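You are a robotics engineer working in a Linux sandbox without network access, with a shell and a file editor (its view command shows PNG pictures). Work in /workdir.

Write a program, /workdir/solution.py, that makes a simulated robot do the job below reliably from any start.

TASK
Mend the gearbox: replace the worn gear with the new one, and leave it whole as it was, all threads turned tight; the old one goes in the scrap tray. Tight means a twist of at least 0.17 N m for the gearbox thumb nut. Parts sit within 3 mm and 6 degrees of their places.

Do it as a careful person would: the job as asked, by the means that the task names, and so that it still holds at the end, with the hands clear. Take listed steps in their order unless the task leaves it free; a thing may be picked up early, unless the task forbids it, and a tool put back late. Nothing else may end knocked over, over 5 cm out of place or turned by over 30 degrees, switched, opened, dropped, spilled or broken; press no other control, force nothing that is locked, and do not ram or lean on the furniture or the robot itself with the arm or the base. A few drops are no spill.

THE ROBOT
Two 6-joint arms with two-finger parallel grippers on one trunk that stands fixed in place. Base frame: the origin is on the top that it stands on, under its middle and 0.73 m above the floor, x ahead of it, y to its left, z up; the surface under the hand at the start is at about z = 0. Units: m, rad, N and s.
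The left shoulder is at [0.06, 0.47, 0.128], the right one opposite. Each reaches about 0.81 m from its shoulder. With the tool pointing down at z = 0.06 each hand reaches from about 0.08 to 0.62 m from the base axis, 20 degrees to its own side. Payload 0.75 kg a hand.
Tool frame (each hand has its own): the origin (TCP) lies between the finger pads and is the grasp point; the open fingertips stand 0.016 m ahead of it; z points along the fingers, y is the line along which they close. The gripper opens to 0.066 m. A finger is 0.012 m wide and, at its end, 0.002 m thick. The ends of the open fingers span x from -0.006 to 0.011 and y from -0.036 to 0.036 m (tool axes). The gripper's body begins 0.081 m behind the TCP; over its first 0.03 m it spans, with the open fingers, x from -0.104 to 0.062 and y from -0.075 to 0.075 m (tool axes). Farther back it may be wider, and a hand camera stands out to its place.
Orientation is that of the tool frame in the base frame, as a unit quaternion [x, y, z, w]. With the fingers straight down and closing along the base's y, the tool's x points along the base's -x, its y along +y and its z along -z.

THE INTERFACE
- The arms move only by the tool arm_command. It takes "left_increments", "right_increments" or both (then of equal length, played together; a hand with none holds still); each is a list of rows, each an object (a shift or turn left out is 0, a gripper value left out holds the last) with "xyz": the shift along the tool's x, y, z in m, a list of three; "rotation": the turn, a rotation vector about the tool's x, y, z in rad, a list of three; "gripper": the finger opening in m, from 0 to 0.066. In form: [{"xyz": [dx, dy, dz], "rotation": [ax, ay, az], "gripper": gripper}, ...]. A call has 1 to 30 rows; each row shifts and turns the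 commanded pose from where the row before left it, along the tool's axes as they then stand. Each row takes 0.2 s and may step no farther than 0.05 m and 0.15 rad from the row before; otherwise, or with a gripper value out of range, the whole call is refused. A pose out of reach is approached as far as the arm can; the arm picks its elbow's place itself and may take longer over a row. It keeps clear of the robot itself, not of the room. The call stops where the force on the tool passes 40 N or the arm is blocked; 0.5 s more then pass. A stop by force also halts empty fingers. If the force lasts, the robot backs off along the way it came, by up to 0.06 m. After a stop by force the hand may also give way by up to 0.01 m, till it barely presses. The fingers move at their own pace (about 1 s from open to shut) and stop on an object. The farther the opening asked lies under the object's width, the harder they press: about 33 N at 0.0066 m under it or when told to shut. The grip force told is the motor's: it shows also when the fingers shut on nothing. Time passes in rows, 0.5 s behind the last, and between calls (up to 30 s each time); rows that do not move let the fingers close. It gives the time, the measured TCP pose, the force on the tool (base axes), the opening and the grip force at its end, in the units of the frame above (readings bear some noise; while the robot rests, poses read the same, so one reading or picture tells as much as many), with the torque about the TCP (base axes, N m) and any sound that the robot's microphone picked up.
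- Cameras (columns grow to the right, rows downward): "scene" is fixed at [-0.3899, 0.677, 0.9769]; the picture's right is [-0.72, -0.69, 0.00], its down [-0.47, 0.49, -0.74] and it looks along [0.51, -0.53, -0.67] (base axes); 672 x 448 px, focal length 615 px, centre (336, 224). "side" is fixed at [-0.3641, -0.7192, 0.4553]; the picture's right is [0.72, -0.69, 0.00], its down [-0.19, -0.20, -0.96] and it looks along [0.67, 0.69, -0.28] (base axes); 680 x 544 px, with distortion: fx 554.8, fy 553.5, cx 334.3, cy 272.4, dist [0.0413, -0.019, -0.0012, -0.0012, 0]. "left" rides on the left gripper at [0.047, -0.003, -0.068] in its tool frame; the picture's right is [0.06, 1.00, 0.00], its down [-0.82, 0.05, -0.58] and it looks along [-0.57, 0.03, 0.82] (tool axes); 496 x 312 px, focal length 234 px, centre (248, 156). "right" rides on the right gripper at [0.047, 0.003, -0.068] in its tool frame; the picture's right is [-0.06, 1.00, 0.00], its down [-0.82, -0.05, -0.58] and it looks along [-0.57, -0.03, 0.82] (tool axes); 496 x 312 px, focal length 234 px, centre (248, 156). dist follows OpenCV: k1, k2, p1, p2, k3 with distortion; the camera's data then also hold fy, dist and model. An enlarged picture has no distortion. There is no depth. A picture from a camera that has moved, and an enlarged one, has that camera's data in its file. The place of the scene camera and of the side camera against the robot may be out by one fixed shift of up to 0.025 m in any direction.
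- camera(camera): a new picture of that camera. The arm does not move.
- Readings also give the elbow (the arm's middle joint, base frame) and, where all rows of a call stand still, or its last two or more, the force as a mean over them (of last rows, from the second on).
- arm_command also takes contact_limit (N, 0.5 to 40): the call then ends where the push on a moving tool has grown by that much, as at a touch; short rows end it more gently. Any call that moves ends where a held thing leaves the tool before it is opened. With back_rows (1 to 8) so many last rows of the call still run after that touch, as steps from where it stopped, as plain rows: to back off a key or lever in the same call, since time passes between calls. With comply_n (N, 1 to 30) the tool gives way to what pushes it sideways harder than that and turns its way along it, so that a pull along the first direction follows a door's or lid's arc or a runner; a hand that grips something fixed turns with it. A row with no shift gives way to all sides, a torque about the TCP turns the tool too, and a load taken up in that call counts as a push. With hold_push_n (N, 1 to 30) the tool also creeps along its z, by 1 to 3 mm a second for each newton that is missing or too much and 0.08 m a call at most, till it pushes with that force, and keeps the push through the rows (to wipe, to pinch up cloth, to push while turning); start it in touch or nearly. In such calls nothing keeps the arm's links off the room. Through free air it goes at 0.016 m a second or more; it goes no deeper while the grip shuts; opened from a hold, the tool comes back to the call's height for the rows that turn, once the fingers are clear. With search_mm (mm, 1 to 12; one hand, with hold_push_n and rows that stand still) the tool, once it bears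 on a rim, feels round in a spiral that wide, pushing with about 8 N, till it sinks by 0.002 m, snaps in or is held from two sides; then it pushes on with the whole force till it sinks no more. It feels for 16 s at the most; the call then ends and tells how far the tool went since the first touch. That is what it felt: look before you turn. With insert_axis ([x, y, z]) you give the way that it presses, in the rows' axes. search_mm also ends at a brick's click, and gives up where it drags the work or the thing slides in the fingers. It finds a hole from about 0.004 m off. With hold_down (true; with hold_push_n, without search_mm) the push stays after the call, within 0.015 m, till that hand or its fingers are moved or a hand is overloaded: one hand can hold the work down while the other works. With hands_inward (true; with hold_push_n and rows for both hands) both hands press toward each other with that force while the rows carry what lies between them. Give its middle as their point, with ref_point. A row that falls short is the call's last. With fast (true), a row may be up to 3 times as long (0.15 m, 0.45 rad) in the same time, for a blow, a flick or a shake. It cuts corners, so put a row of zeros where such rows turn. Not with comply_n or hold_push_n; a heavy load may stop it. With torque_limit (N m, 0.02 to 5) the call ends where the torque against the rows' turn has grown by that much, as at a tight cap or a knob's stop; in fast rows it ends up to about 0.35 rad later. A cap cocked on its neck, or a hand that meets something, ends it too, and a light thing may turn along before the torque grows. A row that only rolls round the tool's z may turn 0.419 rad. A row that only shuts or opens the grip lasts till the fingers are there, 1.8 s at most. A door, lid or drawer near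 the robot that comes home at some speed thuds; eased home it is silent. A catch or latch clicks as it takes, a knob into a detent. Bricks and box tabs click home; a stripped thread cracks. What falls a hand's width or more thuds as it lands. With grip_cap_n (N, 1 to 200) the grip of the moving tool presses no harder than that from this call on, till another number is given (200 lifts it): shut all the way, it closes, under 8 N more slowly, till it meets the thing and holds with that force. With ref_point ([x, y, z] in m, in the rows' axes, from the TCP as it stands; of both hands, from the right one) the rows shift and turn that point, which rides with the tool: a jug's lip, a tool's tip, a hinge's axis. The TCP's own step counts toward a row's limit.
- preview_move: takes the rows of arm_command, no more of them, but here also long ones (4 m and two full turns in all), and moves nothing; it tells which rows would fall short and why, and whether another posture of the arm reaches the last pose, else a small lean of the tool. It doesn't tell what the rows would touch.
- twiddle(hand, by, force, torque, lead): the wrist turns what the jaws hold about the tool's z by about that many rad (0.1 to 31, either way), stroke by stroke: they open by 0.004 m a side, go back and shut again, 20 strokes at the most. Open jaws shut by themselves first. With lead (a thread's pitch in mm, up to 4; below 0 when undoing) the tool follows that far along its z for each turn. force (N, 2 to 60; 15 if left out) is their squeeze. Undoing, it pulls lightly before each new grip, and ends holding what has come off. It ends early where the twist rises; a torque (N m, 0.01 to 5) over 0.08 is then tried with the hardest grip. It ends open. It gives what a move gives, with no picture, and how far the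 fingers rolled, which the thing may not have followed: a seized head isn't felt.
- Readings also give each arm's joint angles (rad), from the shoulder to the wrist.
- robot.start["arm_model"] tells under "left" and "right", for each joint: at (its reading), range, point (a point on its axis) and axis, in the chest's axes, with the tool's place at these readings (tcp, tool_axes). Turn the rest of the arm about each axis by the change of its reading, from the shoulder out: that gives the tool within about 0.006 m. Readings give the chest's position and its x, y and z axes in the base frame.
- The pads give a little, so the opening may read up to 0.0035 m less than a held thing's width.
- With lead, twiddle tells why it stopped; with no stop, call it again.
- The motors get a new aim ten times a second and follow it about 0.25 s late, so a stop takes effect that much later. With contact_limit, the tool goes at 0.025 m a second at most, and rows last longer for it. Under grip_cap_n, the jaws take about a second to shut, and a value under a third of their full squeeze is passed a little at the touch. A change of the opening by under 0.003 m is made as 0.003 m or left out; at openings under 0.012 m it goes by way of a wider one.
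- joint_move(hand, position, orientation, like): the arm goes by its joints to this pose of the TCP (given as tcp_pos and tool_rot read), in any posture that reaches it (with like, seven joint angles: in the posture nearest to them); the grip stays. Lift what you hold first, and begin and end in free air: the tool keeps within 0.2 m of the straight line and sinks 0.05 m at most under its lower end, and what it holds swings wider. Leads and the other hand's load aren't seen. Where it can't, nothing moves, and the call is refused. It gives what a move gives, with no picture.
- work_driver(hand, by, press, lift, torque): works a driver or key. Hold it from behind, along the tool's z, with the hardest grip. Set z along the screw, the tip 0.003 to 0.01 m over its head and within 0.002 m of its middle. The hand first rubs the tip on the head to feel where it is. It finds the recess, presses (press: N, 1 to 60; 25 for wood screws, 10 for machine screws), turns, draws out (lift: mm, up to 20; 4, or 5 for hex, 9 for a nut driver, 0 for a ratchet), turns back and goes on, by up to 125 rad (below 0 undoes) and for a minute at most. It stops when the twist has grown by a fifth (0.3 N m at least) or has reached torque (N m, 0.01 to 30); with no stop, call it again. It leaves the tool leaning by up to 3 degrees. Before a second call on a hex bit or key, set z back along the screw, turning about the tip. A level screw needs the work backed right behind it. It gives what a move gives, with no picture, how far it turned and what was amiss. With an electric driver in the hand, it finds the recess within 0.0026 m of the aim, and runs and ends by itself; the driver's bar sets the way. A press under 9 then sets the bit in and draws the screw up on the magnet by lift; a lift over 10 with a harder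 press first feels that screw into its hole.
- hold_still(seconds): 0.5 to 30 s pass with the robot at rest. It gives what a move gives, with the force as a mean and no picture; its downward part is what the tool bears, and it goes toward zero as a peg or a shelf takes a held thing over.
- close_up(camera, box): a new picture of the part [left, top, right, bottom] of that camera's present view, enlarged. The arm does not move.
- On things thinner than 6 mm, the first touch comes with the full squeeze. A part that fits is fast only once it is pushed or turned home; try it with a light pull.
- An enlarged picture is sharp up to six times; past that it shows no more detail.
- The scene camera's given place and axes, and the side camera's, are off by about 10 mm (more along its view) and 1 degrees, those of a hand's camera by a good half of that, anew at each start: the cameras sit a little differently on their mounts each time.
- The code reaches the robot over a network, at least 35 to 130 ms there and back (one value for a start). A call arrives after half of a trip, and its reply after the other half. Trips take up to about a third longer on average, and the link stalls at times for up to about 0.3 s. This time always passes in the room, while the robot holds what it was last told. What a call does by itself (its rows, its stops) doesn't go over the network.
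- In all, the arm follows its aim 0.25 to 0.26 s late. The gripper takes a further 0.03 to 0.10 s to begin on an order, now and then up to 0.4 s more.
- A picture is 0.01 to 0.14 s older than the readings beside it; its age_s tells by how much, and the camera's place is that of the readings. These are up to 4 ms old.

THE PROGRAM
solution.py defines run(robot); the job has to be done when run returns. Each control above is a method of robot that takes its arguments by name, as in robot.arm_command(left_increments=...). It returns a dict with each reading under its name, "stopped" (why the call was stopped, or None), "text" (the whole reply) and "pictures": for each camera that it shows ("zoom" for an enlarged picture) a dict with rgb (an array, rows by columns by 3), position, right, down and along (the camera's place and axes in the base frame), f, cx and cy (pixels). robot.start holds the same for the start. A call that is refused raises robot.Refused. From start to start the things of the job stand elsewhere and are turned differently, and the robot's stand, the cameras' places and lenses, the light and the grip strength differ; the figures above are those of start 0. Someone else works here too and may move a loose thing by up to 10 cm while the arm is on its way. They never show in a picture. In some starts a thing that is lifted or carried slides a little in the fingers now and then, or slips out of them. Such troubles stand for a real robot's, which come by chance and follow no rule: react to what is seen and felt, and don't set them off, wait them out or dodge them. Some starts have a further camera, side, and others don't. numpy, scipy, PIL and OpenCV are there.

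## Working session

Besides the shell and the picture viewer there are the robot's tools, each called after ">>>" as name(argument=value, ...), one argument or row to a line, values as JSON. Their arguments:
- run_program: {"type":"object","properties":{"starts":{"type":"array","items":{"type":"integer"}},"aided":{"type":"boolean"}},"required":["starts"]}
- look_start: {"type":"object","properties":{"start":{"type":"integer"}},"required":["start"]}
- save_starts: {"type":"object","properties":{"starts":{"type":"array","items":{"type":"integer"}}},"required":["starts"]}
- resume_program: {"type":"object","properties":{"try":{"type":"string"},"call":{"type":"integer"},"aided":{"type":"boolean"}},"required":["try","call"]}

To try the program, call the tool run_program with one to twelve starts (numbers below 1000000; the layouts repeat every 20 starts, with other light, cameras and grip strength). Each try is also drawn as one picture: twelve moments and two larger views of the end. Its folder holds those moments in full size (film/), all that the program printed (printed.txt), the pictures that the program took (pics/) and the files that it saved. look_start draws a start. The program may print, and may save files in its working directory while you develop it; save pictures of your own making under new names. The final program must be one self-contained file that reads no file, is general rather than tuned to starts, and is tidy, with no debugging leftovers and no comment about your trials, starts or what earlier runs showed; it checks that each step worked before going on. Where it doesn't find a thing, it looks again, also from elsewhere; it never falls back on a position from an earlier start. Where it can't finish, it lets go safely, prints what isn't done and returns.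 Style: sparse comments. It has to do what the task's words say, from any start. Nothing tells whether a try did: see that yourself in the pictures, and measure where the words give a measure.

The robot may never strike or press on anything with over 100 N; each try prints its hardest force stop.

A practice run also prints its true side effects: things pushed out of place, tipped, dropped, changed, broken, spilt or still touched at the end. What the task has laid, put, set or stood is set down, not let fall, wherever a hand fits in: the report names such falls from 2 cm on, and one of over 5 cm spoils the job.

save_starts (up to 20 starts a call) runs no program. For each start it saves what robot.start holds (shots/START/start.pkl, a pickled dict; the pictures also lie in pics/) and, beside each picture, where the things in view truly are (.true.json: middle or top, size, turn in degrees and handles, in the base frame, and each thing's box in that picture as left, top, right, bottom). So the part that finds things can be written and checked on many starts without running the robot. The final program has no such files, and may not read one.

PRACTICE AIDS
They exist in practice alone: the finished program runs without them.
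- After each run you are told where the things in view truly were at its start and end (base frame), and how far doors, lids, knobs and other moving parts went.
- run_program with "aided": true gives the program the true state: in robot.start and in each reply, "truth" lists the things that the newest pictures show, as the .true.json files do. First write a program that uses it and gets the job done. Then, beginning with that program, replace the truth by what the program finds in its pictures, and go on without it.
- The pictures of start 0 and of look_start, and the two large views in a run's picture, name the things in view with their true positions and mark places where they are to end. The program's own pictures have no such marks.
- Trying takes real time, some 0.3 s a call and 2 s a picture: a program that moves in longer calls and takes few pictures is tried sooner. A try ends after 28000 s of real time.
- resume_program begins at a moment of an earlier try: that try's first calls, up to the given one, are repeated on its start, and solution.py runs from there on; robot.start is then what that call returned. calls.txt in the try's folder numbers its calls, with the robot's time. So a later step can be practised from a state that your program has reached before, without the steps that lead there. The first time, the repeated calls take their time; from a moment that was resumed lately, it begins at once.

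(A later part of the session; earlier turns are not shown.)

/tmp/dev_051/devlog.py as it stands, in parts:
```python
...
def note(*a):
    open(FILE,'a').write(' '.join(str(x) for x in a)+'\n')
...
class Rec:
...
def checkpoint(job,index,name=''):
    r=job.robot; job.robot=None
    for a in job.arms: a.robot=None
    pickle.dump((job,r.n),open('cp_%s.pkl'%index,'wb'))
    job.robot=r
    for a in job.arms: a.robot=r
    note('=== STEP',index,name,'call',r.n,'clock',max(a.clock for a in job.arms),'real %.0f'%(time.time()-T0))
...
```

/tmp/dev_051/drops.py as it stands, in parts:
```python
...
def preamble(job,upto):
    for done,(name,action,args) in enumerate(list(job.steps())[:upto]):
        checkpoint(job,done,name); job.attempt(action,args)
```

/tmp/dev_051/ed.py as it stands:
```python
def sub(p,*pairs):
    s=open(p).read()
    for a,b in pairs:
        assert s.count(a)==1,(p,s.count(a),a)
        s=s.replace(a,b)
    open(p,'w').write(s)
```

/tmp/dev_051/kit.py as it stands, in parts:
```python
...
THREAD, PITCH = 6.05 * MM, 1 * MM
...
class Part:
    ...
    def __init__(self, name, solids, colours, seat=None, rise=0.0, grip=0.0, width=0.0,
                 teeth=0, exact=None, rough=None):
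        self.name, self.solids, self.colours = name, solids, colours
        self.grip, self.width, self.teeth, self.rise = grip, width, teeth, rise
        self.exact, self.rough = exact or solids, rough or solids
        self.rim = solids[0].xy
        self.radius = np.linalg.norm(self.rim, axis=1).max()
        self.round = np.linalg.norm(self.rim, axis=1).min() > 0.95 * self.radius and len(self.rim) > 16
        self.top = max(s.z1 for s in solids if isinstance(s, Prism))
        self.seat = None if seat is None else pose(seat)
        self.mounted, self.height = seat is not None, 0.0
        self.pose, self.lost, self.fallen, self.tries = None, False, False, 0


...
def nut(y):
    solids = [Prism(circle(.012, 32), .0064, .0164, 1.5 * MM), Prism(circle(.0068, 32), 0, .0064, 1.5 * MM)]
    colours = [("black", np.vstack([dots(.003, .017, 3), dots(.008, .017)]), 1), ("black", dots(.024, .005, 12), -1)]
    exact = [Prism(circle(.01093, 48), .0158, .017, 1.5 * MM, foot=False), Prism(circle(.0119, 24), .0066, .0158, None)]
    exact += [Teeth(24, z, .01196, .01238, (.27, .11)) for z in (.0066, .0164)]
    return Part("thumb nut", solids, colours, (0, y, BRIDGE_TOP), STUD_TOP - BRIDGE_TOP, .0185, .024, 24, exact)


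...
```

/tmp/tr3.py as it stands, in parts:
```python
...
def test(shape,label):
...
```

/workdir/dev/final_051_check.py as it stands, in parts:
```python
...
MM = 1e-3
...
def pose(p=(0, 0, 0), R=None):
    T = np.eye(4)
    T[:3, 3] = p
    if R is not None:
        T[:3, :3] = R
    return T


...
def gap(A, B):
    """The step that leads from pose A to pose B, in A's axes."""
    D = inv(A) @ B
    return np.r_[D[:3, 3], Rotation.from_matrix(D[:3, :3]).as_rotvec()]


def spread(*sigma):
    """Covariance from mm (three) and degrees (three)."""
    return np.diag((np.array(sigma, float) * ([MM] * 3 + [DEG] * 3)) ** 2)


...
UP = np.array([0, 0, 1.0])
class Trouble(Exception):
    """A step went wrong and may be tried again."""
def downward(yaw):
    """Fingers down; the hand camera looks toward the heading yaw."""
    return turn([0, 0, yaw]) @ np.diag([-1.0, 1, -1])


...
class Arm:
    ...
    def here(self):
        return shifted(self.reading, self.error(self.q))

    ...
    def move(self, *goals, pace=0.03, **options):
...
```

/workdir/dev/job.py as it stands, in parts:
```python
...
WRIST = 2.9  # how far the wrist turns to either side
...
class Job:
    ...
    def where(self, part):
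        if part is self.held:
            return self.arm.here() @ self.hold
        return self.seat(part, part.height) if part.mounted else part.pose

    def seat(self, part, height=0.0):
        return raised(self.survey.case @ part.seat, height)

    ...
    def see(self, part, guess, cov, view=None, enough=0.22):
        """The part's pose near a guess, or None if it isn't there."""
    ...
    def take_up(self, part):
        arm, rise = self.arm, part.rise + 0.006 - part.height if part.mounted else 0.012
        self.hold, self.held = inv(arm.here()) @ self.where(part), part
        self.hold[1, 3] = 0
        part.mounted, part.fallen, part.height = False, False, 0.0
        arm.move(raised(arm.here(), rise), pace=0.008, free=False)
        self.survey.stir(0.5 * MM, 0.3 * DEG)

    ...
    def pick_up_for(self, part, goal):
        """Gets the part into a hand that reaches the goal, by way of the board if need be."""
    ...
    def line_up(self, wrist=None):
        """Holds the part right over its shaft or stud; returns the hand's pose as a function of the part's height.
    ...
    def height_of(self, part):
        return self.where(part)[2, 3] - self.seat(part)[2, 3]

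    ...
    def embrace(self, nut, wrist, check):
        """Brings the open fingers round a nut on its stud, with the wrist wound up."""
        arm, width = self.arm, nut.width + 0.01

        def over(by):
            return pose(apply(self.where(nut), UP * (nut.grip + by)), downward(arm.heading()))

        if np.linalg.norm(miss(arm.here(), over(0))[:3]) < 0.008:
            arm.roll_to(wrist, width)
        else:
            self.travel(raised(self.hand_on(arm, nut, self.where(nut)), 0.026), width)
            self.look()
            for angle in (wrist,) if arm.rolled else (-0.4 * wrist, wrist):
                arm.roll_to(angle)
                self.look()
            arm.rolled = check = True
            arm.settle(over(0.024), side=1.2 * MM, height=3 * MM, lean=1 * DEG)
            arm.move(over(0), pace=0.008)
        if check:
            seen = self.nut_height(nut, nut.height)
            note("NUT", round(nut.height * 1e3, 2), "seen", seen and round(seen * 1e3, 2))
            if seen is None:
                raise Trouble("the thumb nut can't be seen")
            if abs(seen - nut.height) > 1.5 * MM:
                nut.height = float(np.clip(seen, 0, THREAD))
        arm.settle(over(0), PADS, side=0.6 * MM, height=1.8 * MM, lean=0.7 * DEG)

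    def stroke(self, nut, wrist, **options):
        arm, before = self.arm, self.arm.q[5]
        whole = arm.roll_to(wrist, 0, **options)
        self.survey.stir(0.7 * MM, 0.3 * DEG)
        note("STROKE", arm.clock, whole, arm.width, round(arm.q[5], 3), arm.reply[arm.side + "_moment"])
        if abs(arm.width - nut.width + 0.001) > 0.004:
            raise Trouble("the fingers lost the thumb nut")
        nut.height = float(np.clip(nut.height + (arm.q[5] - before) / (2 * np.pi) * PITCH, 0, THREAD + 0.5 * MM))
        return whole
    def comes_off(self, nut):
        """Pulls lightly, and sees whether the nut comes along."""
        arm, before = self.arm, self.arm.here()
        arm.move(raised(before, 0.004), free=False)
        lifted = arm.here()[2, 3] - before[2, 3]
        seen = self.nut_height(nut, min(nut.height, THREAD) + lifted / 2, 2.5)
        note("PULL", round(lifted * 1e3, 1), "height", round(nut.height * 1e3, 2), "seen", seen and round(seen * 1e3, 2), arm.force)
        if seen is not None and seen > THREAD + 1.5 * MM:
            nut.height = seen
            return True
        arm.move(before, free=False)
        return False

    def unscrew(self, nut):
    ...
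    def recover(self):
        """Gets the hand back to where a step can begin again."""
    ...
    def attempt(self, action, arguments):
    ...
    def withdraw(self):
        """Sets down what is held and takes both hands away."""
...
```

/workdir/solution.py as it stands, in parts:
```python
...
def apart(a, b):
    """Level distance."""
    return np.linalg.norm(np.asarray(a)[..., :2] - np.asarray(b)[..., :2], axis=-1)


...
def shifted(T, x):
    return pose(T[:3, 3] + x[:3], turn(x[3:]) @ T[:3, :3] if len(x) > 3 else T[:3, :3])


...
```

>>> resume_program(
  try="051_start413",
  call=329,
  aided=true,
)

```text
start 413: the program crashed; ended at 595 s after 1 calls; force stops 0; side effects: gb nut is still touched; picture: runs/053_start413/film.png
truly, at the start (base frame, m): output gear middle [0.175, -0.101, 0.048], turned -90.0 degrees; new gear middle [0.305, -0.162, 0.019], turned -110.0 degrees; middle gear middle [0.175, -0.065, 0.058], turned -90.0 degrees; bearing bridge middle [0.175, -0.065, 0.077], turned -90.0 degrees; gearbox thumb nut middle [0.175, 0.023, 0.089], turned -90.0 degrees; gearbox thumb nut middle [0.175, -0.153, 0.089], turned -90.0 degrees; worn gear middle [0.175, -0.029, 0.053], turned -90.0 degrees; scrap top [0.175, 0.113, 0.013], turned -90.0 degrees; gearbox leaflet middle [0.48, -0.063, 0.133], turned -91.0 degrees; gearbox case middle [0.2, -0.065, 0.049], turned -90.0 degrees; gearbox board middle [0.21, -0.065, 0.005], turned -90.0 degrees; scrap tray middle [0.175, 0.113, 0.02], turned -90.0 degrees; dust cloth middle [0.351, 0.324, 0.001], its own corners [[0.218, 0.46, 0.002], [0.214, 0.2, 0.001], [0.477, 0.193, 0.001], [0.48, 0.453, 0.002]], 100% lying open
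truly, at the end (base frame, m): output gear middle [0.175, -0.097, 0.048], turned -90.0 degrees; new gear middle [0.175, -0.025, 0.053], turned -106.0 degrees; middle gear middle [0.175, -0.061, 0.058], turned -90.0 degrees; bearing bridge middle [0.175, -0.061, 0.077], turned -90.0 degrees; gearbox thumb nut middle [0.175, 0.027, 0.089], turned 34.0 degrees; gearbox thumb nut middle [0.177, -0.147, 0.097], turned 66.0 degrees; worn gear middle [0.174, 0.113, 0.023], turned -91.0 degrees; scrap top [0.175, 0.114, 0.013], turned -90.0 degrees; gearbox case middle [0.2, -0.061, 0.049], turned -90.0 degrees; gearbox board middle [0.21, -0.063, 0.005], turned -90.0 degrees; dust cloth middle [0.351, 0.324, 0.001], its own corners [[0.218, 0.46, 0.002], [0.214, 0.2, 0.001], [0.477, 0.193, 0.001], [0.48, 0.453, 0.002]], 100% lying open; scrap tray middle [0.175, 0.114, 0.02], turned -90.0 degrees; gearbox leaflet middle [0.48, -0.063, 0.133], turned -91.0 degrees
start 594.5 [0.1748, -0.1489, 0.11] [0.89, 0.456, -0.009, -0.015] 0.0229 [-0.1, 0.0, 7.8] [-0.24, 0.1, 0.02]
    {'name': 'bearing bridge', 'centre': [0.175, -0.061, 0.077], 'size': [0.2, 0.028, 0.008], 'yaw': -90.0, 'tilt': 0, 'foot_top_z': [0.073, 0.081]}
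    {'name': 'gearbox thumb nut', 'centre': [0.175, 0.027, 0.089], 'size': [0.024, 0.024, 0.017], 'yaw': 34.0, 'tilt': 0, 'foot_top_z': [0.081, 0.098]}
    {'name': 'gearbox thumb nut', 'centre': [0.176, -0.147, 0.097], 'size': [0.024, 0.024, 0.017], 'yaw': 66.0, 'tilt': 1, 'foot_top_z': [0.088, 0.105]}
    {'name': 'gearbox case', 'centre': [0.2, -0.061, 0.049], 'size': [0.208, 0.13, 0.079], 'yaw': -90.0, 'tilt': 0, 'foot_top_z': [0.009, 0.088]}
Traceback (most recent call last):
  File "solution.py", line 8, in run
    show(robot.camera(camera='right'),'cam')
    ~~~~^^^^^^^^^^^^^^^^^^^^^^^^^^^^^^^^^^^^
  File "solution.py", line 3, in show
    print(tag,r['clock'],r['right_tcp_pos'],r['right_tool_rot'],r['right_width'],r['right_contact_force'],r['right_moment'])
              ~^^^^^^^^^
KeyError: 'clock'
```

>>> resume_program(
  try="051_start413",
  call=330,
  aided=true,
)

```text
start 413: the program crashed; ended at 598 s after 1 calls; force stops 0; side effects: gb nut is still touched; picture: runs/054_start413/film.png
truly, at the start (base frame, m): output gear middle [0.175, -0.101, 0.048], turned -90.0 degrees; new gear middle [0.305, -0.162, 0.019], turned -110.0 degrees; middle gear middle [0.175, -0.065, 0.058], turned -90.0 degrees; bearing bridge middle [0.175, -0.065, 0.077], turned -90.0 degrees; gearbox thumb nut middle [0.175, 0.023, 0.089], turned -90.0 degrees; gearbox thumb nut middle [0.175, -0.153, 0.089], turned -90.0 degrees; worn gear middle [0.175, -0.029, 0.053], turned -90.0 degrees; scrap top [0.175, 0.113, 0.013], turned -90.0 degrees; gearbox leaflet middle [0.48, -0.063, 0.133], turned -91.0 degrees; gearbox case middle [0.2, -0.065, 0.049], turned -90.0 degrees; gearbox board middle [0.21, -0.065, 0.005], turned -90.0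 degrees; scrap tray middle [0.175, 0.113, 0.02], turned -90.0 degrees; dust cloth middle [0.351, 0.324, 0.001], its own corners [[0.218, 0.46, 0.002], [0.214, 0.2, 0.001], [0.477, 0.193, 0.001], [0.48, 0.453, 0.002]], 100% lying open
truly, at the end (base frame, m): output gear middle [0.175, -0.097, 0.048], turned -90.0 degrees; new gear middle [0.175, -0.025, 0.053], turned -106.0 degrees; middle gear middle [0.175, -0.061, 0.058], turned -90.0 degrees; bearing bridge middle [0.175, -0.061, 0.077], turned -90.0 degrees; gearbox thumb nut middle [0.175, 0.027, 0.089], turned 34.0 degrees; gearbox thumb nut middle [0.177, -0.146, 0.097], turned 94.0 degrees; worn gear middle [0.174, 0.113, 0.023], turned -91.0 degrees; scrap top [0.175, 0.114, 0.013], turned -90.0 degrees; gearbox case middle [0.2, -0.061, 0.049], turned -90.0 degrees; gearbox board middle [0.21, -0.063, 0.005], turned -90.0 degrees; dust cloth middle [0.351, 0.324, 0.001], its own corners [[0.218, 0.46, 0.002], [0.214, 0.2, 0.001], [0.477, 0.193, 0.001], [0.48, 0.453, 0.002]], 100% lying open; scrap tray middle [0.175, 0.114, 0.02], turned -90.0 degrees; gearbox leaflet middle [0.48, -0.063, 0.133], turned -91.0 degrees
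start 598.3 [0.1755, -0.1475, 0.1101] [0.75, 0.661, -0.001, -0.019] 0.0229 [-0.5, -0.7, 0.3] [0.11, -0.1, 0.02]
    {'name': 'bearing bridge', 'centre': [0.175, -0.061, 0.077], 'size': [0.2, 0.028, 0.008], 'yaw': -90.0, 'tilt': 0, 'foot_top_z': [0.073, 0.081]}
    {'name': 'gearbox thumb nut', 'centre': [0.175, 0.027, 0.089], 'size': [0.024, 0.024, 0.017], 'yaw': 34.0, 'tilt': 0, 'foot_top_z': [0.081, 0.098]}
    {'name': 'gearbox thumb nut', 'centre': [0.177, -0.146, 0.097], 'size': [0.024, 0.024, 0.017], 'yaw': 95.0, 'tilt': 0, 'foot_top_z': [0.088, 0.105]}
    {'name': 'gearbox case', 'centre': [0.2, -0.061, 0.049], 'size': [0.208, 0.13, 0.079], 'yaw': -90.0, 'tilt': 0, 'foot_top_z': [0.009, 0.088]}
Traceback (most recent call last):
  File "solution.py", line 8, in run
    show(robot.camera(camera='right'),'cam')
    ~~~~^^^^^^^^^^^^^^^^^^^^^^^^^^^^^^^^^^^^
  File "solution.py", line 3, in show
    print(tag,r['clock'],r['right_tcp_pos'],r['right_tool_rot'],r['right_width'],r['right_contact_force'],r['right_moment'])
              ~^^^^^^^^^
KeyError: 'clock'
```

>>> resume_program(
  try="051_start413",
  call=331,
  aided=true,
)

```text
start 413: the program crashed; ended at 600 s after 1 calls; force stops 0; side effects: gb nut is still touched; picture: runs/055_start413/film.png
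truly, at the start (base frame, m): output gear middle [0.175, -0.101, 0.048], turned -90.0 degrees; new gear middle [0.305, -0.162, 0.019], turned -110.0 degrees; middle gear middle [0.175, -0.065, 0.058], turned -90.0 degrees; bearing bridge middle [0.175, -0.065, 0.077], turned -90.0 degrees; gearbox thumb nut middle [0.175, 0.023, 0.089], turned -90.0 degrees; gearbox thumb nut middle [0.175, -0.153, 0.089], turned -90.0 degrees; worn gear middle [0.175, -0.029, 0.053], turned -90.0 degrees; scrap top [0.175, 0.113, 0.013], turned -90.0 degrees; gearbox leaflet middle [0.48, -0.063, 0.133], turned -91.0 degrees; gearbox case middle [0.2, -0.065, 0.049], turned -90.0 degrees; gearbox board middle [0.21, -0.065, 0.005], turned -90.0 degrees; scrap tray middle [0.175, 0.113, 0.02], turned -90.0 degrees; dust cloth middle [0.351, 0.324, 0.001], its own corners [[0.218, 0.46, 0.002], [0.214, 0.2, 0.001], [0.477, 0.193, 0.001], [0.48, 0.453, 0.002]], 100% lying open
truly, at the end (base frame, m): output gear middle [0.175, -0.097, 0.048], turned -90.0 degrees; new gear middle [0.175, -0.025, 0.053], turned -106.0 degrees; middle gear middle [0.175, -0.061, 0.058], turned -90.0 degrees; bearing bridge middle [0.175, -0.061, 0.077], turned -90.0 degrees; gearbox thumb nut middle [0.175, 0.027, 0.089], turned 34.0 degrees; gearbox thumb nut middle [0.178, -0.143, 0.102], turned 95.0 degrees; worn gear middle [0.174, 0.113, 0.023], turned -91.0 degrees; scrap top [0.175, 0.114, 0.013], turned -90.0 degrees; gearbox case middle [0.2, -0.061, 0.049], turned -90.0 degrees; gearbox board middle [0.21, -0.063, 0.005], turned -90.0 degrees; dust cloth middle [0.351, 0.324, 0.001], its own corners [[0.218, 0.46, 0.002], [0.214, 0.2, 0.001], [0.477, 0.193, 0.001], [0.48, 0.453, 0.002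]], 100% lying open; scrap tray middle [0.175, 0.114, 0.02], turned -90.0 degrees; gearbox leaflet middle [0.48, -0.063, 0.133], turned -91.0 degrees
start 599.6 [0.176, -0.1448, 0.1156] [0.75, 0.661, 0.001, -0.021] 0.0229 [0.8, 3.7, 1.6] [-0.16, 0.02, 0.03]
    {'name': 'bearing bridge', 'centre': [0.175, -0.061, 0.077], 'size': [0.2, 0.028, 0.008], 'yaw': -90.0, 'tilt': 0, 'foot_top_z': [0.073, 0.081]}
    {'name': 'gearbox thumb nut', 'centre': [0.175, 0.027, 0.089], 'size': [0.024, 0.024, 0.017], 'yaw': 34.0, 'tilt': 0, 'foot_top_z': [0.081, 0.098]}
    {'name': 'gearbox thumb nut', 'centre': [0.178, -0.143, 0.102], 'size': [0.024, 0.024, 0.017], 'yaw': 95.0, 'tilt': 0, 'foot_top_z': [0.094, 0.111]}
    {'name': 'gearbox case', 'centre': [0.2, -0.061, 0.049], 'size': [0.208, 0.13, 0.079], 'yaw': -90.0, 'tilt': 0, 'foot_top_z': [0.009, 0.088]}
Traceback (most recent call last):
  File "solution.py", line 8, in run
    show(robot.camera(camera='right'),'cam')
    ~~~~^^^^^^^^^^^^^^^^^^^^^^^^^^^^^^^^^^^^
  File "solution.py", line 3, in show
    print(tag,r['clock'],r['right_tcp_pos'],r['right_tool_rot'],r['right_width'],r['right_contact_force'],r['right_moment'])
              ~^^^^^^^^^
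KeyError: 'clock'
```

```bash
cd /workdir; cp dev/final_051.py solution.py
```

```text
(no output)
```

```bash
cd /workdir; cat runs/*/printed.txt | grep "Trying again\|Giving" | sed 's/[0-9.]\+/N/g' | sort | uniq -c | sort -rn | head -40
python3 - <<'E'
import glob,re,numpy as np
P=[]
for f in sorted(glob.glob('runs/0[2-5]*/log.txt')):
    last=None;ent=None
    for l in open(f):
        if l.startswith('=== STEP'): last=l.split()[3]
        if l.startswith('ENTER thumb'): ent=float(l.split()[3])
        if l.startswith('PULL'):
            w=l.split(); P.append((f,last,float(w[1]),float(w[3]),None if w[5]=='None' else float(w[5]),ent)); ent=None
print(len(P))
for step in ('take','screw'):
    Q=[p for p in P if p[1]==step]
    print(step,len(Q),'None',[(p[0],p[2]) for p in Q if p[4] is None])
    on=np.array([(p[2],p[4]) for p in Q if p[4] is not None and p[4]<=7.55]); off=np.array([(p[2],p[4]) for p in Q if p[4] is not None and p[4]>7.55])
    for n,a in(('on',on),('off',off)):
        if len(a): print(' ',n,len(a),np.percentile(a,[0,1,5,50,95,99,100],axis=0).T.round(1).tolist())
E=[(p[5],p[4],p[2]) for p in P if p[5] is not None]
print(np.percentile([e[0] for e in E],[0,1,5,50,95,99,100]), [e for e in E if e[1] is None or e[1]>6.5])
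E
```

```text
     81 Trying again: dropped on purpose
     20 Trying again: stopped in row N (right hand): the held thing left the tool
     16 Trying again: the new gear is not where it was
     16 Trying again: the gearbox is not where it was
     14 Trying again: the arm can't go that way
     14 Trying again: stopped in row N (right hand): the force on the tool passed its limit at N N (the readings are from after the stop)
     13 Trying again: the thumb nut is not where it was
     11 Trying again: stopped in row N (left hand): the force on the tool passed its limit at N N (the readings are from after the stop)
     10 Trying again: the thumb nut can't be seen
     10 Trying again: the middle gear is not where it was
      9 Trying again: the bridge is not where it was
      8 Trying again: the middle gear slid in the fingers
      8 Trying again: the bridge lies too awkwardly
      7 Trying again: there is no room for the middle gear
      5 Trying again: the new gear slid in the fingers
      4 Trying again: the hand does not get to its place
      4 Trying again: the bridge sat askew in the fingers
      3 Trying again: the thumb nut slid in the fingers
      3 Trying again: the bridge stood on its edge
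      3 Trying again: the bridge lay too close to the gearbox
      3 Trying again: stopped in row N (left hand): the held thing left the tool
      3 Trying again: something is in the way of the new gear
      3 Giving up at 'take off the thumb nut': the thumb nut is nowhere to be seenN
      3 Giving up at 'take off the bridge': it went wrong too oftenN
      2 Trying again: the fingers lost the thumb nut
      2 Trying again: the bridge lay too close to the case
      2 Giving up at 'take off the thumb nut': it went wrong too oftenN
      2 Giving up at 'take off the middle gear': the middle gear is nowhere to be seenN
      2 Giving up at 'take off the middle gear': it went wrong too oftenN
      2 Giving up at 'lay the worn gear in the scrap tray': the worn gear is nowhere to be seenN
      1 Trying again: the worn gear is not where it was
      1 Trying again: the scrap tray is not where it was
      1 Trying again: the new gear sat askew in the fingers
      1 Trying again: the bridge slid in the fingers
      1 Trying again: stopped in row N (left hand): the arm was blocked
      1 Trying again: something is in the way of the middle gear
      1 Giving up: it went wrong too oftenN Not done: fit the new gear; fit the middle gear; fit the bridge; screw the thumb nut on tight; screw the thumb nut on tightN
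      1 Giving up at 'screw the thumb nut on tight': it went wrong too oftenN
      1 Giving up at 'fit the bridge': it went wrong too oftenN
      1 Giving up at 'find the tray and the new gear': the new gear is nowhere to be seenN
454
take 282 None []
  on 21 [[0.4, 0.5, 1.0, 1.4, 2.1, 2.6, 2.7], [6.1, 6.1, 6.4, 7.1, 7.5, 7.5, 7.5]]
  off 261 [[1.6, 2.0, 2.2, 3.5, 5.2, 6.0, 6.8], [7.7, 7.7, 7.9, 9.3, 10.8, 11.7, 12.7]]
screw 166 None []
  on 163 [[-0.4, 0.0, 0.1, 1.3, 2.9, 3.6, 4.7], [4.0, 4.4, 4.7, 5.3, 5.9, 6.2, 6.3]]
  off 3 [[4.6, 4.6, 4.7, 5.7, 6.2, 6.2, 6.2], [10.0, 10.0, 10.1, 11.2, 11.4, 11.4, 11.4]]
[4.5   4.665 5.    5.75  6.675 7.    7.2  ] [(7.2, 10.02, 6.2), (6.4, 11.21, 5.7), (7.0, 11.4, 4.6)]
```

```bash
cd /workdir; python3 - <<'E'
import glob,re
for f in sorted(glob.glob('runs/0*/log.txt')):
    last=None;grip=None
    for l in open(f):
        if l.startswith('=== STEP'): last=l.strip()[9:50]
        if l.startswith('GRIP'): grip=l[:30]
        if l.startswith('TROUBLE') and ('left the' in l or 'slid' in l or 'lost the' in l or 'askew' in l): print(f[5:-8],last,'|',grip,'|',l.strip()[8:90])
E
grep -l "left the tool" runs/*/printed.txt | tr '\n' ' '
```

```text
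018_start72 9 screw the thumb nut on tight call 253 c | GRIP thumb nut 453.3 0.0218 [  | 468.0 the thumb nut slid in the fingers
018_start76 7 fit the middle gear call 187 clock 340. | GRIP middle gear 367.8 0.0147  | 381.9 the middle gear slid in the fingers
019_start88 3 take off the bridge call 115 clock 244. | GRIP bridge 254.8 0.0272 [ 0.1 | 261.3 stopped in row 14 (right hand): the held thing left the tool
019_start88 7 fit the middle gear call 195 clock 370. | GRIP middle gear 382.7 0.0144  | 397.3 the middle gear slid in the fingers
019_start97 7 fit the middle gear call 197 clock 363. | GRIP middle gear 375.1 0.0145  | 378.5 stopped in row 5 (right hand): the held thing left the tool
019_start98 7 fit the middle gear call 188 clock 346. | GRIP middle gear 356.1 0.0144  | 357.5 stopped in row 4 (right hand): the held thing left the tool
024_start133 9 screw the thumb nut on tight call 249 c | GRIP thumb nut 457.0 0.0229 [  | 492.8 the thumb nut slid in the fingers
024_start134 4 take off the middle gear call 142 clock | GRIP middle gear 283.7 0.0144  | 286.0 stopped in row 7 (right hand): the held thing left the tool
026_start130 3 take off the bridge call 124 clock 248. | GRIP bridge 265.5 0.0273 [-0.4 | 270.2 stopped in row 5 (left hand): the held thing left the tool
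026_start132 4 take off the middle gear call 126 clock | GRIP middle gear 265.4 0.0144  | 267.9 stopped in row 8 (right hand): the held thing left the tool
028_start164 6 fit the new gear call 199 clock 367.6 r | GRIP new gear 411.6 0.0176 [-0 | 449.8 the new gear slid in the fingers
031_start188 8 fit the bridge call 210 clock 368.4 rea | GRIP bridge 376.9 0.0273 [-0.3 | 381.8 stopped in row 13 (right hand): the held thing left the tool
031_start188 8 fit the bridge call 210 clock 368.4 rea | GRIP bridge 405.7 0.0273 [ 0.6 | 419.6 the bridge slid in the fingers
031_start189 7 fit the middle gear call 210 clock 359. | GRIP middle gear 367.7 0.0145  | 371.6 stopped in row 8 (right hand): the held thing left the tool
031_start193 7 fit the middle gear call 191 clock 339. | GRIP middle gear 352.0 0.0146  | 355.7 stopped in row 6 (right hand): the held thing left the tool
031_start197 9 screw the thumb nut on tight call 266 c | GRIP thumb nut 466.3 0.0221 [  | 480.5 the thumb nut slid in the fingers
035_start209 t1off trial call 311 clock 506.8 real 124 | GRIP middle gear 553.2 0.0149  | 557.9 stopped in row 7 (right hand): the held thing left the tool
035_start210 t1off trial call 229 clock 378.0 real 910 | GRIP middle gear 386.3 0.0144  | 388.6 stopped in row 7 (left hand): the held thing left the tool
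035_start215 t2on trial call 413 clock 637.2 real 1421 | GRIP middle gear 753.6 0.0145  | 768.9 the middle gear slid in the fingers
036_start218 3 take off the bridge call 118 clock 236. | GRIP bridge 249.6 0.0271 [ 0.  | 254.9 stopped in row 9 (right hand): the held thing left the tool
036_start219 6 fit the new gear call 171 clock 304.2 r | GRIP new gear 353.6 0.0173 [-0 | 393.2 the new gear slid in the fingers
036_start219 6 fit the new gear call 171 clock 304.2 r | GRIP new gear 408.4 0.0173 [ - | 442.3 the new gear slid in the fingers
036_start219 6 fit the new gear call 171 clock 304.2 r | GRIP new gear 452.8 0.0173 [-0 | 491.1 the new gear slid in the fingers
036_start221 7 fit the middle gear call 204 clock 347. | GRIP middle gear 359.2 0.0145  | 374.4 the middle gear slid in the fingers
036_start221 7 fit the middle gear call 204 clock 347. | GRIP middle gear 388.2 0.0145  | 391.8 stopped in row 6 (right hand): the held thing left the tool
036_start221 7 fit the middle gear call 204 clock 347. | GRIP middle gear 415.1 0.0145  | 429.7 the middle gear slid in the fingers
036_start222 7 fit the middle gear call 215 clock 365. | GRIP middle gear 375.6 0.0145  | 391.3 the middle gear slid in the fingers
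036_start222 7 fit the middle gear call 215 clock 365. | GRIP middle gear 407.2 0.0144  | 410.6 stopped in row 7 (right hand): the held thing left the tool
036_start227 4 take off the middle gear call 143 clock | GRIP middle gear 277.8 0.0146  | 283.9 stopped in row 10 (right hand): the held thing left the tool
036_start227 7 fit the middle gear call 250 clock 430. | GRIP middle gear 477.2 0.0148  | 492.4 the middle gear slid in the fingers
037_start229 3 take off the bridge call 138 clock 257. | GRIP bridge 265.9 0.0272 [-0.3 | 271.2 stopped in row 9 (right hand): the held thing left the tool
037_start237 7 fit the middle gear call 205 clock 363. | GRIP middle gear 374.1 0.0146  | 379.3 stopped in row 14 (right hand): the held thing left the tool
037_start238 8 fit the bridge call 225 clock 388.6 rea | GRIP bridge 399.2 0.0273 [ 0.3 | 402.9 stopped in row 6 (right hand): the held thing left the tool
041_start241 t1on trial call 249 clock 425.5 real 722 | GRIP bridge 482.2 0.0273 [-1.5 | 497.7 the bridge slid in the fingers
041_start241 t4on trial call 545 clock 864.5 real 1387 | GRIP bridge 913.8 0.0281 [ 0.7 | 927.2 the bridge slid in the fingers
041_start241 t4on trial call 545 clock 864.5 real 1387 | GRIP bridge 938.9 0.0273 [-0.1 | 978.5 the bridge slid in the fingers
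041_start241 t4on trial call 545 clock 864.5 real 1387 | GRIP bridge 989.2 0.0273 [ 0.  | 1025.1 the bridge slid in the fingers
041_start241 t4on trial call 545 clock 864.5 real 1387 | GRIP bridge 1035.7 0.0273 [-0. | 1073.2 the bridge slid in the fingers
041_start241 t4on trial call 545 clock 864.5 real 1387 | GRIP bridge 1084.1 0.0273 [-0. | 1121.9 the bridge slid in the fingers
041_start241 t4on trial call 545 clock 864.5 real 1387 | GRIP bridge 1135.0 0.0273 [-0. | 1171.3 the bridge slid in the fingers
041_start244 t0on trial call 161 clock 298.8 real 516 | GRIP bridge 363.9 0.0274 [ 0.6 | 377.7 the bridge slid in the fingers
041_start244 t4on trial call 540 clock 878.0 real 1352 | GRIP bridge 923.7 0.0274 [ 0.5 | 938.0 the bridge slid in the fingers
041_start245 t2on trial call 348 clock 556.0 real 917 | GRIP bridge 607.3 0.0273 [ 0.  | 620.5 the bridge slid in the fingers
041_start247 t0on trial call 169 clock 307.7 real 553 | GRIP bridge 362.9 0.0273 [-0.3 | 377.0 the bridge slid in the fingers
041_start250 t3on trial call 448 clock 749.5 real 1197 | GRIP bridge 792.5 0.0277 [ 0.5 | 806.8 the bridge slid in the fingers
041_start250 t4on trial call 559 clock 913.4 real 1439 | GRIP bridge 953.2 0.0272 [ 0.1 | 968.0 the bridge slid in the fingers
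041_start251 t0on trial call 154 clock 290.7 real 513 | GRIP bridge 301.9 0.0272 [-0.3 | 305.9 stopped in row 7 (right hand): the held thing left the tool
041_start251 t2on trial call 317 clock 550.1 real 910 | GRIP bridge 558.5 0.0272 [-0.4 | 562.2 stopped in row 6 (right hand): the held thing left the tool
041_start251 t5on trial call 563 clock 922.2 real 1437 | GRIP bridge 974.6 0.0276 [-0.9 | 978.0 stopped in row 5 (right hand): the held thing left the tool
041_start252 t1on trial call 246 clock 425.1 real 729 | GRIP bridge 435.2 0.0272 [-0.6 | 436.8 stopped in row 4 (right hand): the held thing left the tool
044_start248 None | GRIP bridge 476.0 0.0274 [ 0.9 | 486.7 the bridge sat askew in the fingers
047_start254 t2on trial call 345 clock 556.8 real 885 | GRIP bridge 607.5 0.0274 [ 0.2 | 618.4 the bridge sat askew in the fingers
047_start254 t4on trial call 609 clock 1010.0 real 190 | GRIP bridge 1067.6 0.0278 [-0. | 1078.4 the bridge sat askew in the fingers
047_start255 t0on trial call 162 clock 312.2 real 446 | GRIP bridge 360.4 0.0278 [-0.3 | 371.8 the bridge sat askew in the fingers
047_start255 t5on trial call 621 clock 1031.4 real 189 | GRIP bridge 1117.3 0.0273 [ -0 | 1128.1 the bridge sat askew in the fingers
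047_start256 t0on trial call 168 clock 310.4 real 457 | GRIP bridge 352.7 0.0273 [-0.1 | 356.9 stopped in row 5 (right hand): the held thing left the tool
047_start256 t4on trial call 512 clock 823.9 real 1483 | GRIP bridge 875.4 0.0273 [-0.6 | 885.9 the bridge sat askew in the fingers
047_start257 t2on trial call 345 clock 611.9 real 984 | GRIP bridge 670.8 0.0274 [-0.1 | 682.1 the bridge sat askew in the fingers
047_start257 t3on trial call 459 clock 788.6 real 1342 | GRIP bridge 834.2 0.0274 [ 0.3 | 845.1 the bridge sat askew in the fingers
047_start258 t0on trial call 163 clock 313.9 real 466 | GRIP bridge 323.2 0.0272 [-0.7 | 325.1 stopped in row 4 (right hand): the held thing left the tool
047_start258 t0on trial call 163 clock 313.9 real 466 | GRIP bridge 593.5 0.0277 [-0.6 | 605.8 the bridge sat askew in the fingers
047_start258 t1on trial call 327 clock 697.4 real 1280 | GRIP bridge 762.1 0.0277 [ -0. | 772.5 the bridge sat askew in the fingers
047_start259 t0on trial call 160 clock 297.9 real 427 | GRIP bridge 342.2 0.0277 [-0.3 | 352.8 the bridge sat askew in the fingers
047_start260 t2on trial call 335 clock 547.5 real 836 | GRIP bridge 597.8 0.0273 [-0.6 | 608.5 the bridge sat askew in the fingers
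047_start260 t4off trial call 506 clock 803.7 real 133 | GRIP bridge 850.4 0.0273 [-0.8 | 852.5 stopped in row 4 (left hand): the held thing left the tool
047_start260 t4on trial call 561 clock 892.2 real 1580 | GRIP bridge 971.4 0.0273 [ 1.6 | 984.1 the bridge sat askew in the fingers
047_start261 t0on trial call 167 clock 297.8 real 442 | GRIP bridge 353.4 0.0275 [ -1. | 364.8 the bridge sat askew in the fingers
047_start261 t1on trial call 278 clock 457.9 real 705 | GRIP bridge 507.6 0.0275 [-0.4 | 518.7 the bridge sat askew in the fingers
047_start263 t0on trial call 169 clock 315.7 real 491 | GRIP bridge 381.0 0.0274 [ 0.2 | 391.8 the bridge sat askew in the fingers
047_start264 t0on trial call 156 clock 293.7 real 430 | GRIP bridge 339.7 0.0272 [ 0.2 | 349.7 the bridge sat askew in the fingers
047_start264 t2on trial call 357 clock 614.3 real 990 | GRIP bridge 662.4 0.0272 [ 0.5 | 672.9 the bridge sat askew in the fingers
047_start264 t3on trial call 461 clock 771.9 real 1270 | GRIP bridge 821.9 0.0274 [-0.2 | 832.2 the bridge sat askew in the fingers
047_start264 t4on trial call 586 clock 971.5 real 1717 | GRIP bridge 1016.2 0.0272 [-0. | 1026.3 the bridge sat askew in the fingers
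048_start263 None | GRIP bridge 422.8 0.0277 [-0.5 | 434.1 the bridge sat askew in the fingers
049_start262 None | GRIP bridge 437.5 0.0273 [-0.5 | 450.8 the bridge sat askew in the fingers
050_start253 None | GRIP bridge 746.0 0.0279 [-0.5 | 757.6 the bridge sat askew in the fingers
runs/019_start88/printed.txt runs/019_start97/printed.txt runs/019_start98/printed.txt runs/020_start110/printed.txt runs/020_start111/printed.txt runs/021_start111/printed.txt runs/024_start134/printed.txt runs/026_start130/printed.txt runs/026_start132/printed.txt runs/031_start188/printed.txt runs/031_start189/printed.txt runs/031_start193/printed.txt runs/035_start209/printed.txt runs/035_start210/printed.txt runs/036_start218/printed.txt runs/036_start221/printed.txt runs/036_start222/printed.txt runs/036_start227/printed.txt runs/037_start229/printed.txt runs/037_start237/printed.txt runs/037_start238/printed.txt 
```

```bash
cd /workdir; cat dev/ed.py; cat dev/drops.py | head -70; python3 - <<'E'
import sys; sys.path.insert(0,'dev')
from ed import sub
sub('dev/job.py',
('''            if seen is None:
                raise Trouble("the thumb nut can't be seen")
''','''            if seen is None:
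                if nut.missed:
                    nut.pose, nut.mounted, nut.lost, nut.fallen = self.where(nut), False, True, True
                nut.missed = True
                raise Trouble("the thumb nut can't be seen on its stud")
            nut.missed = False
'''),
('''        if seen is not None and seen > THREAD + 1.5 * MM:
            nut.height = seen
            return True
        arm.move(before, free=False)
        return False
''','''        if seen is None:
            carried = arm.here() @ pose(UP * nut.grip, downward(0))
            T = self.see(nut, carried, spread(2, 1, 2.5, .7, 2, .1))
            off = gap(self.seat(nut, THREAD), carried if T is None else T)
            note("CARRIED", T is not None, np.round(off[:3] * 1e3, 1))
            if off[2] > 1.5 * MM or np.linalg.norm(off[:2]) > 3 * MM:
                nut.pose, nut.mounted = carried if T is None else T, False
                return True
        elif seen > THREAD + 1.5 * MM:
            nut.height = seen
            return True
        arm.move(before, free=False)
        return False
'''))
sub('dev/kit.py',('''        self.pose, self.lost, self.fallen, self.tries = None, False, False, 0
''','''        self.pose, self.lost, self.fallen, self.missed, self.tries = None, False, False, False, 0
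'''))
E
```

```text
def sub(p,*pairs):
    s=open(p).read()
    for a,b in pairs:
        assert s.count(a)==1,(p,s.count(a),a)
        s=s.replace(a,b)
    open(p,'w').write(s)
"""Dev only: lets the middle gear (or bridge) fall on purpose while it is carried, to try the recovery."""
import sys,itertools,traceback; sys.path.insert(0,'/workdir/dev')
from job import *
from devlog import Rec,restore
import devlog
def truth(job,name):
    job.robot.camera(camera='scene')
    return [(o['centre'],o.get('tilt'),o.get('yaw')) for o in job.robot.truth if o['name'].endswith(name)]
def rig(job,seed):
    job.rng=np.random.default_rng(seed); job.armed=None
    follow=Arm.follow
    def dropping(arm,path,width=None,free=True):
        part=job.held
        if job.armed is not None and part is job.armed and len(path)>=6 and free and arm.width<.035:
            high=[i for i,q in enumerate(path) if arm.chain.forward(q)[0][2,3]>.115]
            if high:
                job.armed=None; k=high[int(job.rng.uniform()**1.3*len(high))]
                way=np.sign(path[k]-path[max(k-1,0)])
                rows=arm.rows([q+arm.friction.rest+np.sign(q-p)*arm.friction.play for p,q in zip([arm.q]+path,path[:k+2])]+[path[min(k+1,len(path)-1)]+arm.friction.rest])
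                rows[max(len(rows)-3,0)]['gripper']=part.width+.012; arm.play(rows)
                at=(inv(job.survey.case)@job.where(part))[:3,3]
                arm.move(raised(arm.here(),.015)); arm.play([{}]*5); arm.grip(0)
                note('DROP',part.name,arm.clock,np.round(at*1e3),'G',np.round(job.survey.case[:2,3],3),truth(job,part.name))
                raise Trouble('dropped on purpose')
        follow(arm,path,width,free)
    Arm.follow=dropping
    look=Job.lookouts
    Job.lookouts=lambda s,h,m:itertools.islice(look(s,h,m),14)
def trials(job,part,count,until=1500):
    for i in range(count):
        for name,action in(('off',job.set_aside),('on',job.fit)):
            if max(a.clock for a in job.arms)>until: return
            job.armed=part; checkpoint(job,'t%d%s'%(i,name),'trial')
            try: job.attempt(action,(part,))
            except Exception as e:
                note('FAILED',repr(e),truth(job,part.name),traceback.format_exc() if not isinstance(e,LookupError) else ''); print('failed',i,name,e); return
            note('DONE',name,truth(job,part.name))
    print('all trials done')
def preamble(job,upto):
    for done,(name,action,args) in enumerate(list(job.steps())[:upto]):
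        checkpoint(job,done,name); job.attempt(action,args)
```

```bash
cd /workdir; python3 - <<'E'
import sys; sys.path.insert(0,'dev')
from ed import sub
sub('dev/job.py',
('''            carried = arm.here() @ pose(UP * nut.grip, downward(0))
            T = self.see(nut, carried, spread(2, 1, 2.5, .7, 2, .1))
            off = gap(self.seat(nut, THREAD), carried if T is None else T)
            note("CARRIED", T is not None, np.round(off[:3] * 1e3, 1))
            if off[2] > 1.5 * MM or np.linalg.norm(off[:2]) > 3 * MM:
                nut.pose, nut.mounted = carried if T is None else T, False
                return True
        elif seen > THREAD + 1.5 * MM:
''','''            T = self.see(nut, arm.here() @ pose(UP * nut.grip, downward(0)), spread(2, 1, 2.5, .7, 2, .1))
            off = np.zeros(3) if T is None else gap(self.seat(nut, THREAD), T)
            note("CARRIED", T is not None, np.round(off[:3] * 1e3, 1))
            if off[2] > 1.5 * MM or np.linalg.norm(off[:2]) > 3 * MM:
                nut.pose, nut.mounted = T, False
                return True
        elif seen > THREAD + 1.5 * MM:
'''),
('''        """Pulls lightly, and sees whether the nut comes along."""''','''        """Pulls lightly, and sees whether the nut comes along, up its stud or aside."""'''))
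E
cat > dev/nuts.py <<'E'
"""Dev only: sets a nut beside its stud on purpose, to try the pull test."""
import sys,traceback; sys.path.insert(0,'/workdir/dev')
from drops import *
def nuts(job):
    job.robot.camera(camera=job.arm.side); a=job.robot.truth; job.robot.camera(camera='scene'); a=a+job.robot.truth
    return sorted({(tuple(o['centre']),o.get('tilt')) for o in a if o['name'].endswith('nut')})
def run(robot):
    job=Job(Rec(robot)); rng=np.random.default_rng(int(1e4*abs(robot.start['left_tcp_pos'][0])+robot.start['left_contact_force'][0]*10+100))
    nut=job.nuts[int(rng.integers(2))]
    preamble(job,1); job.attempt(job.set_aside,(nut,)); note('TRUE',nuts(job))
    for i in range(14):
        if max(a.clock for a in job.arms)>700: break
        checkpoint(job,'t%d'%i,'trial')
        try:
            job.pick_up_for(nut,job.seat(nut)); nut.tries=0
            arm,at=job.arm,job.line_up(WRIST)
            a=rng.uniform(0,6.28); d=rng.uniform(1.2,3.2)*MM*np.array([np.cos(a),np.sin(a),0])
            arm.move(shifted(at(THREAD-.003),d),pace=.004,free=False)
            side=apart(job.where(nut)[:3,3],at(0)@job.hold[:,3]); h=job.height_of(nut)
            nut.mounted,nut.height,job.held=True,THREAD,None
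            job.stroke(nut,-WRIST)
            off=job.comes_off(nut)
            note('TRIAL',i,'aside %.1f height %.1f'%(side*1e3,h*1e3),'off' if off else 'ON',nuts(job))
            if off: job.take_up(nut)
            else:
                job.embrace(nut,WRIST,True); note('OPENED',nuts(job)); job.unscrew(nut)
        except Trouble as e:
            note('TROUBLE',e,nuts(job)); print('trouble',i,e)
            try: job.recover(); job.attempt(job.set_aside,(nut,))
            except Exception as e: print('failed',e); return
    job.attempt(job.screw_on,(nut,)); job.withdraw(); print('done')
E
printf "import sys; sys.path.insert(0,'/workdir/dev')\nfrom nuts import run\n" > solution.py; python3 dev/mock.py 0 2>&1 | tail -3
```

```text
The gearbox is mended.
0 t 561 calls 232 pics 113 far 0.536 room (np.float64(0.0144), 97, array([0.265, 0.155, 0.022])) short [] l:thumb(90,120) r:thumb(0,-149) l:bridge(150,90) l:middle(90,10) l:worn(0,178) r:new(90,-59)
```

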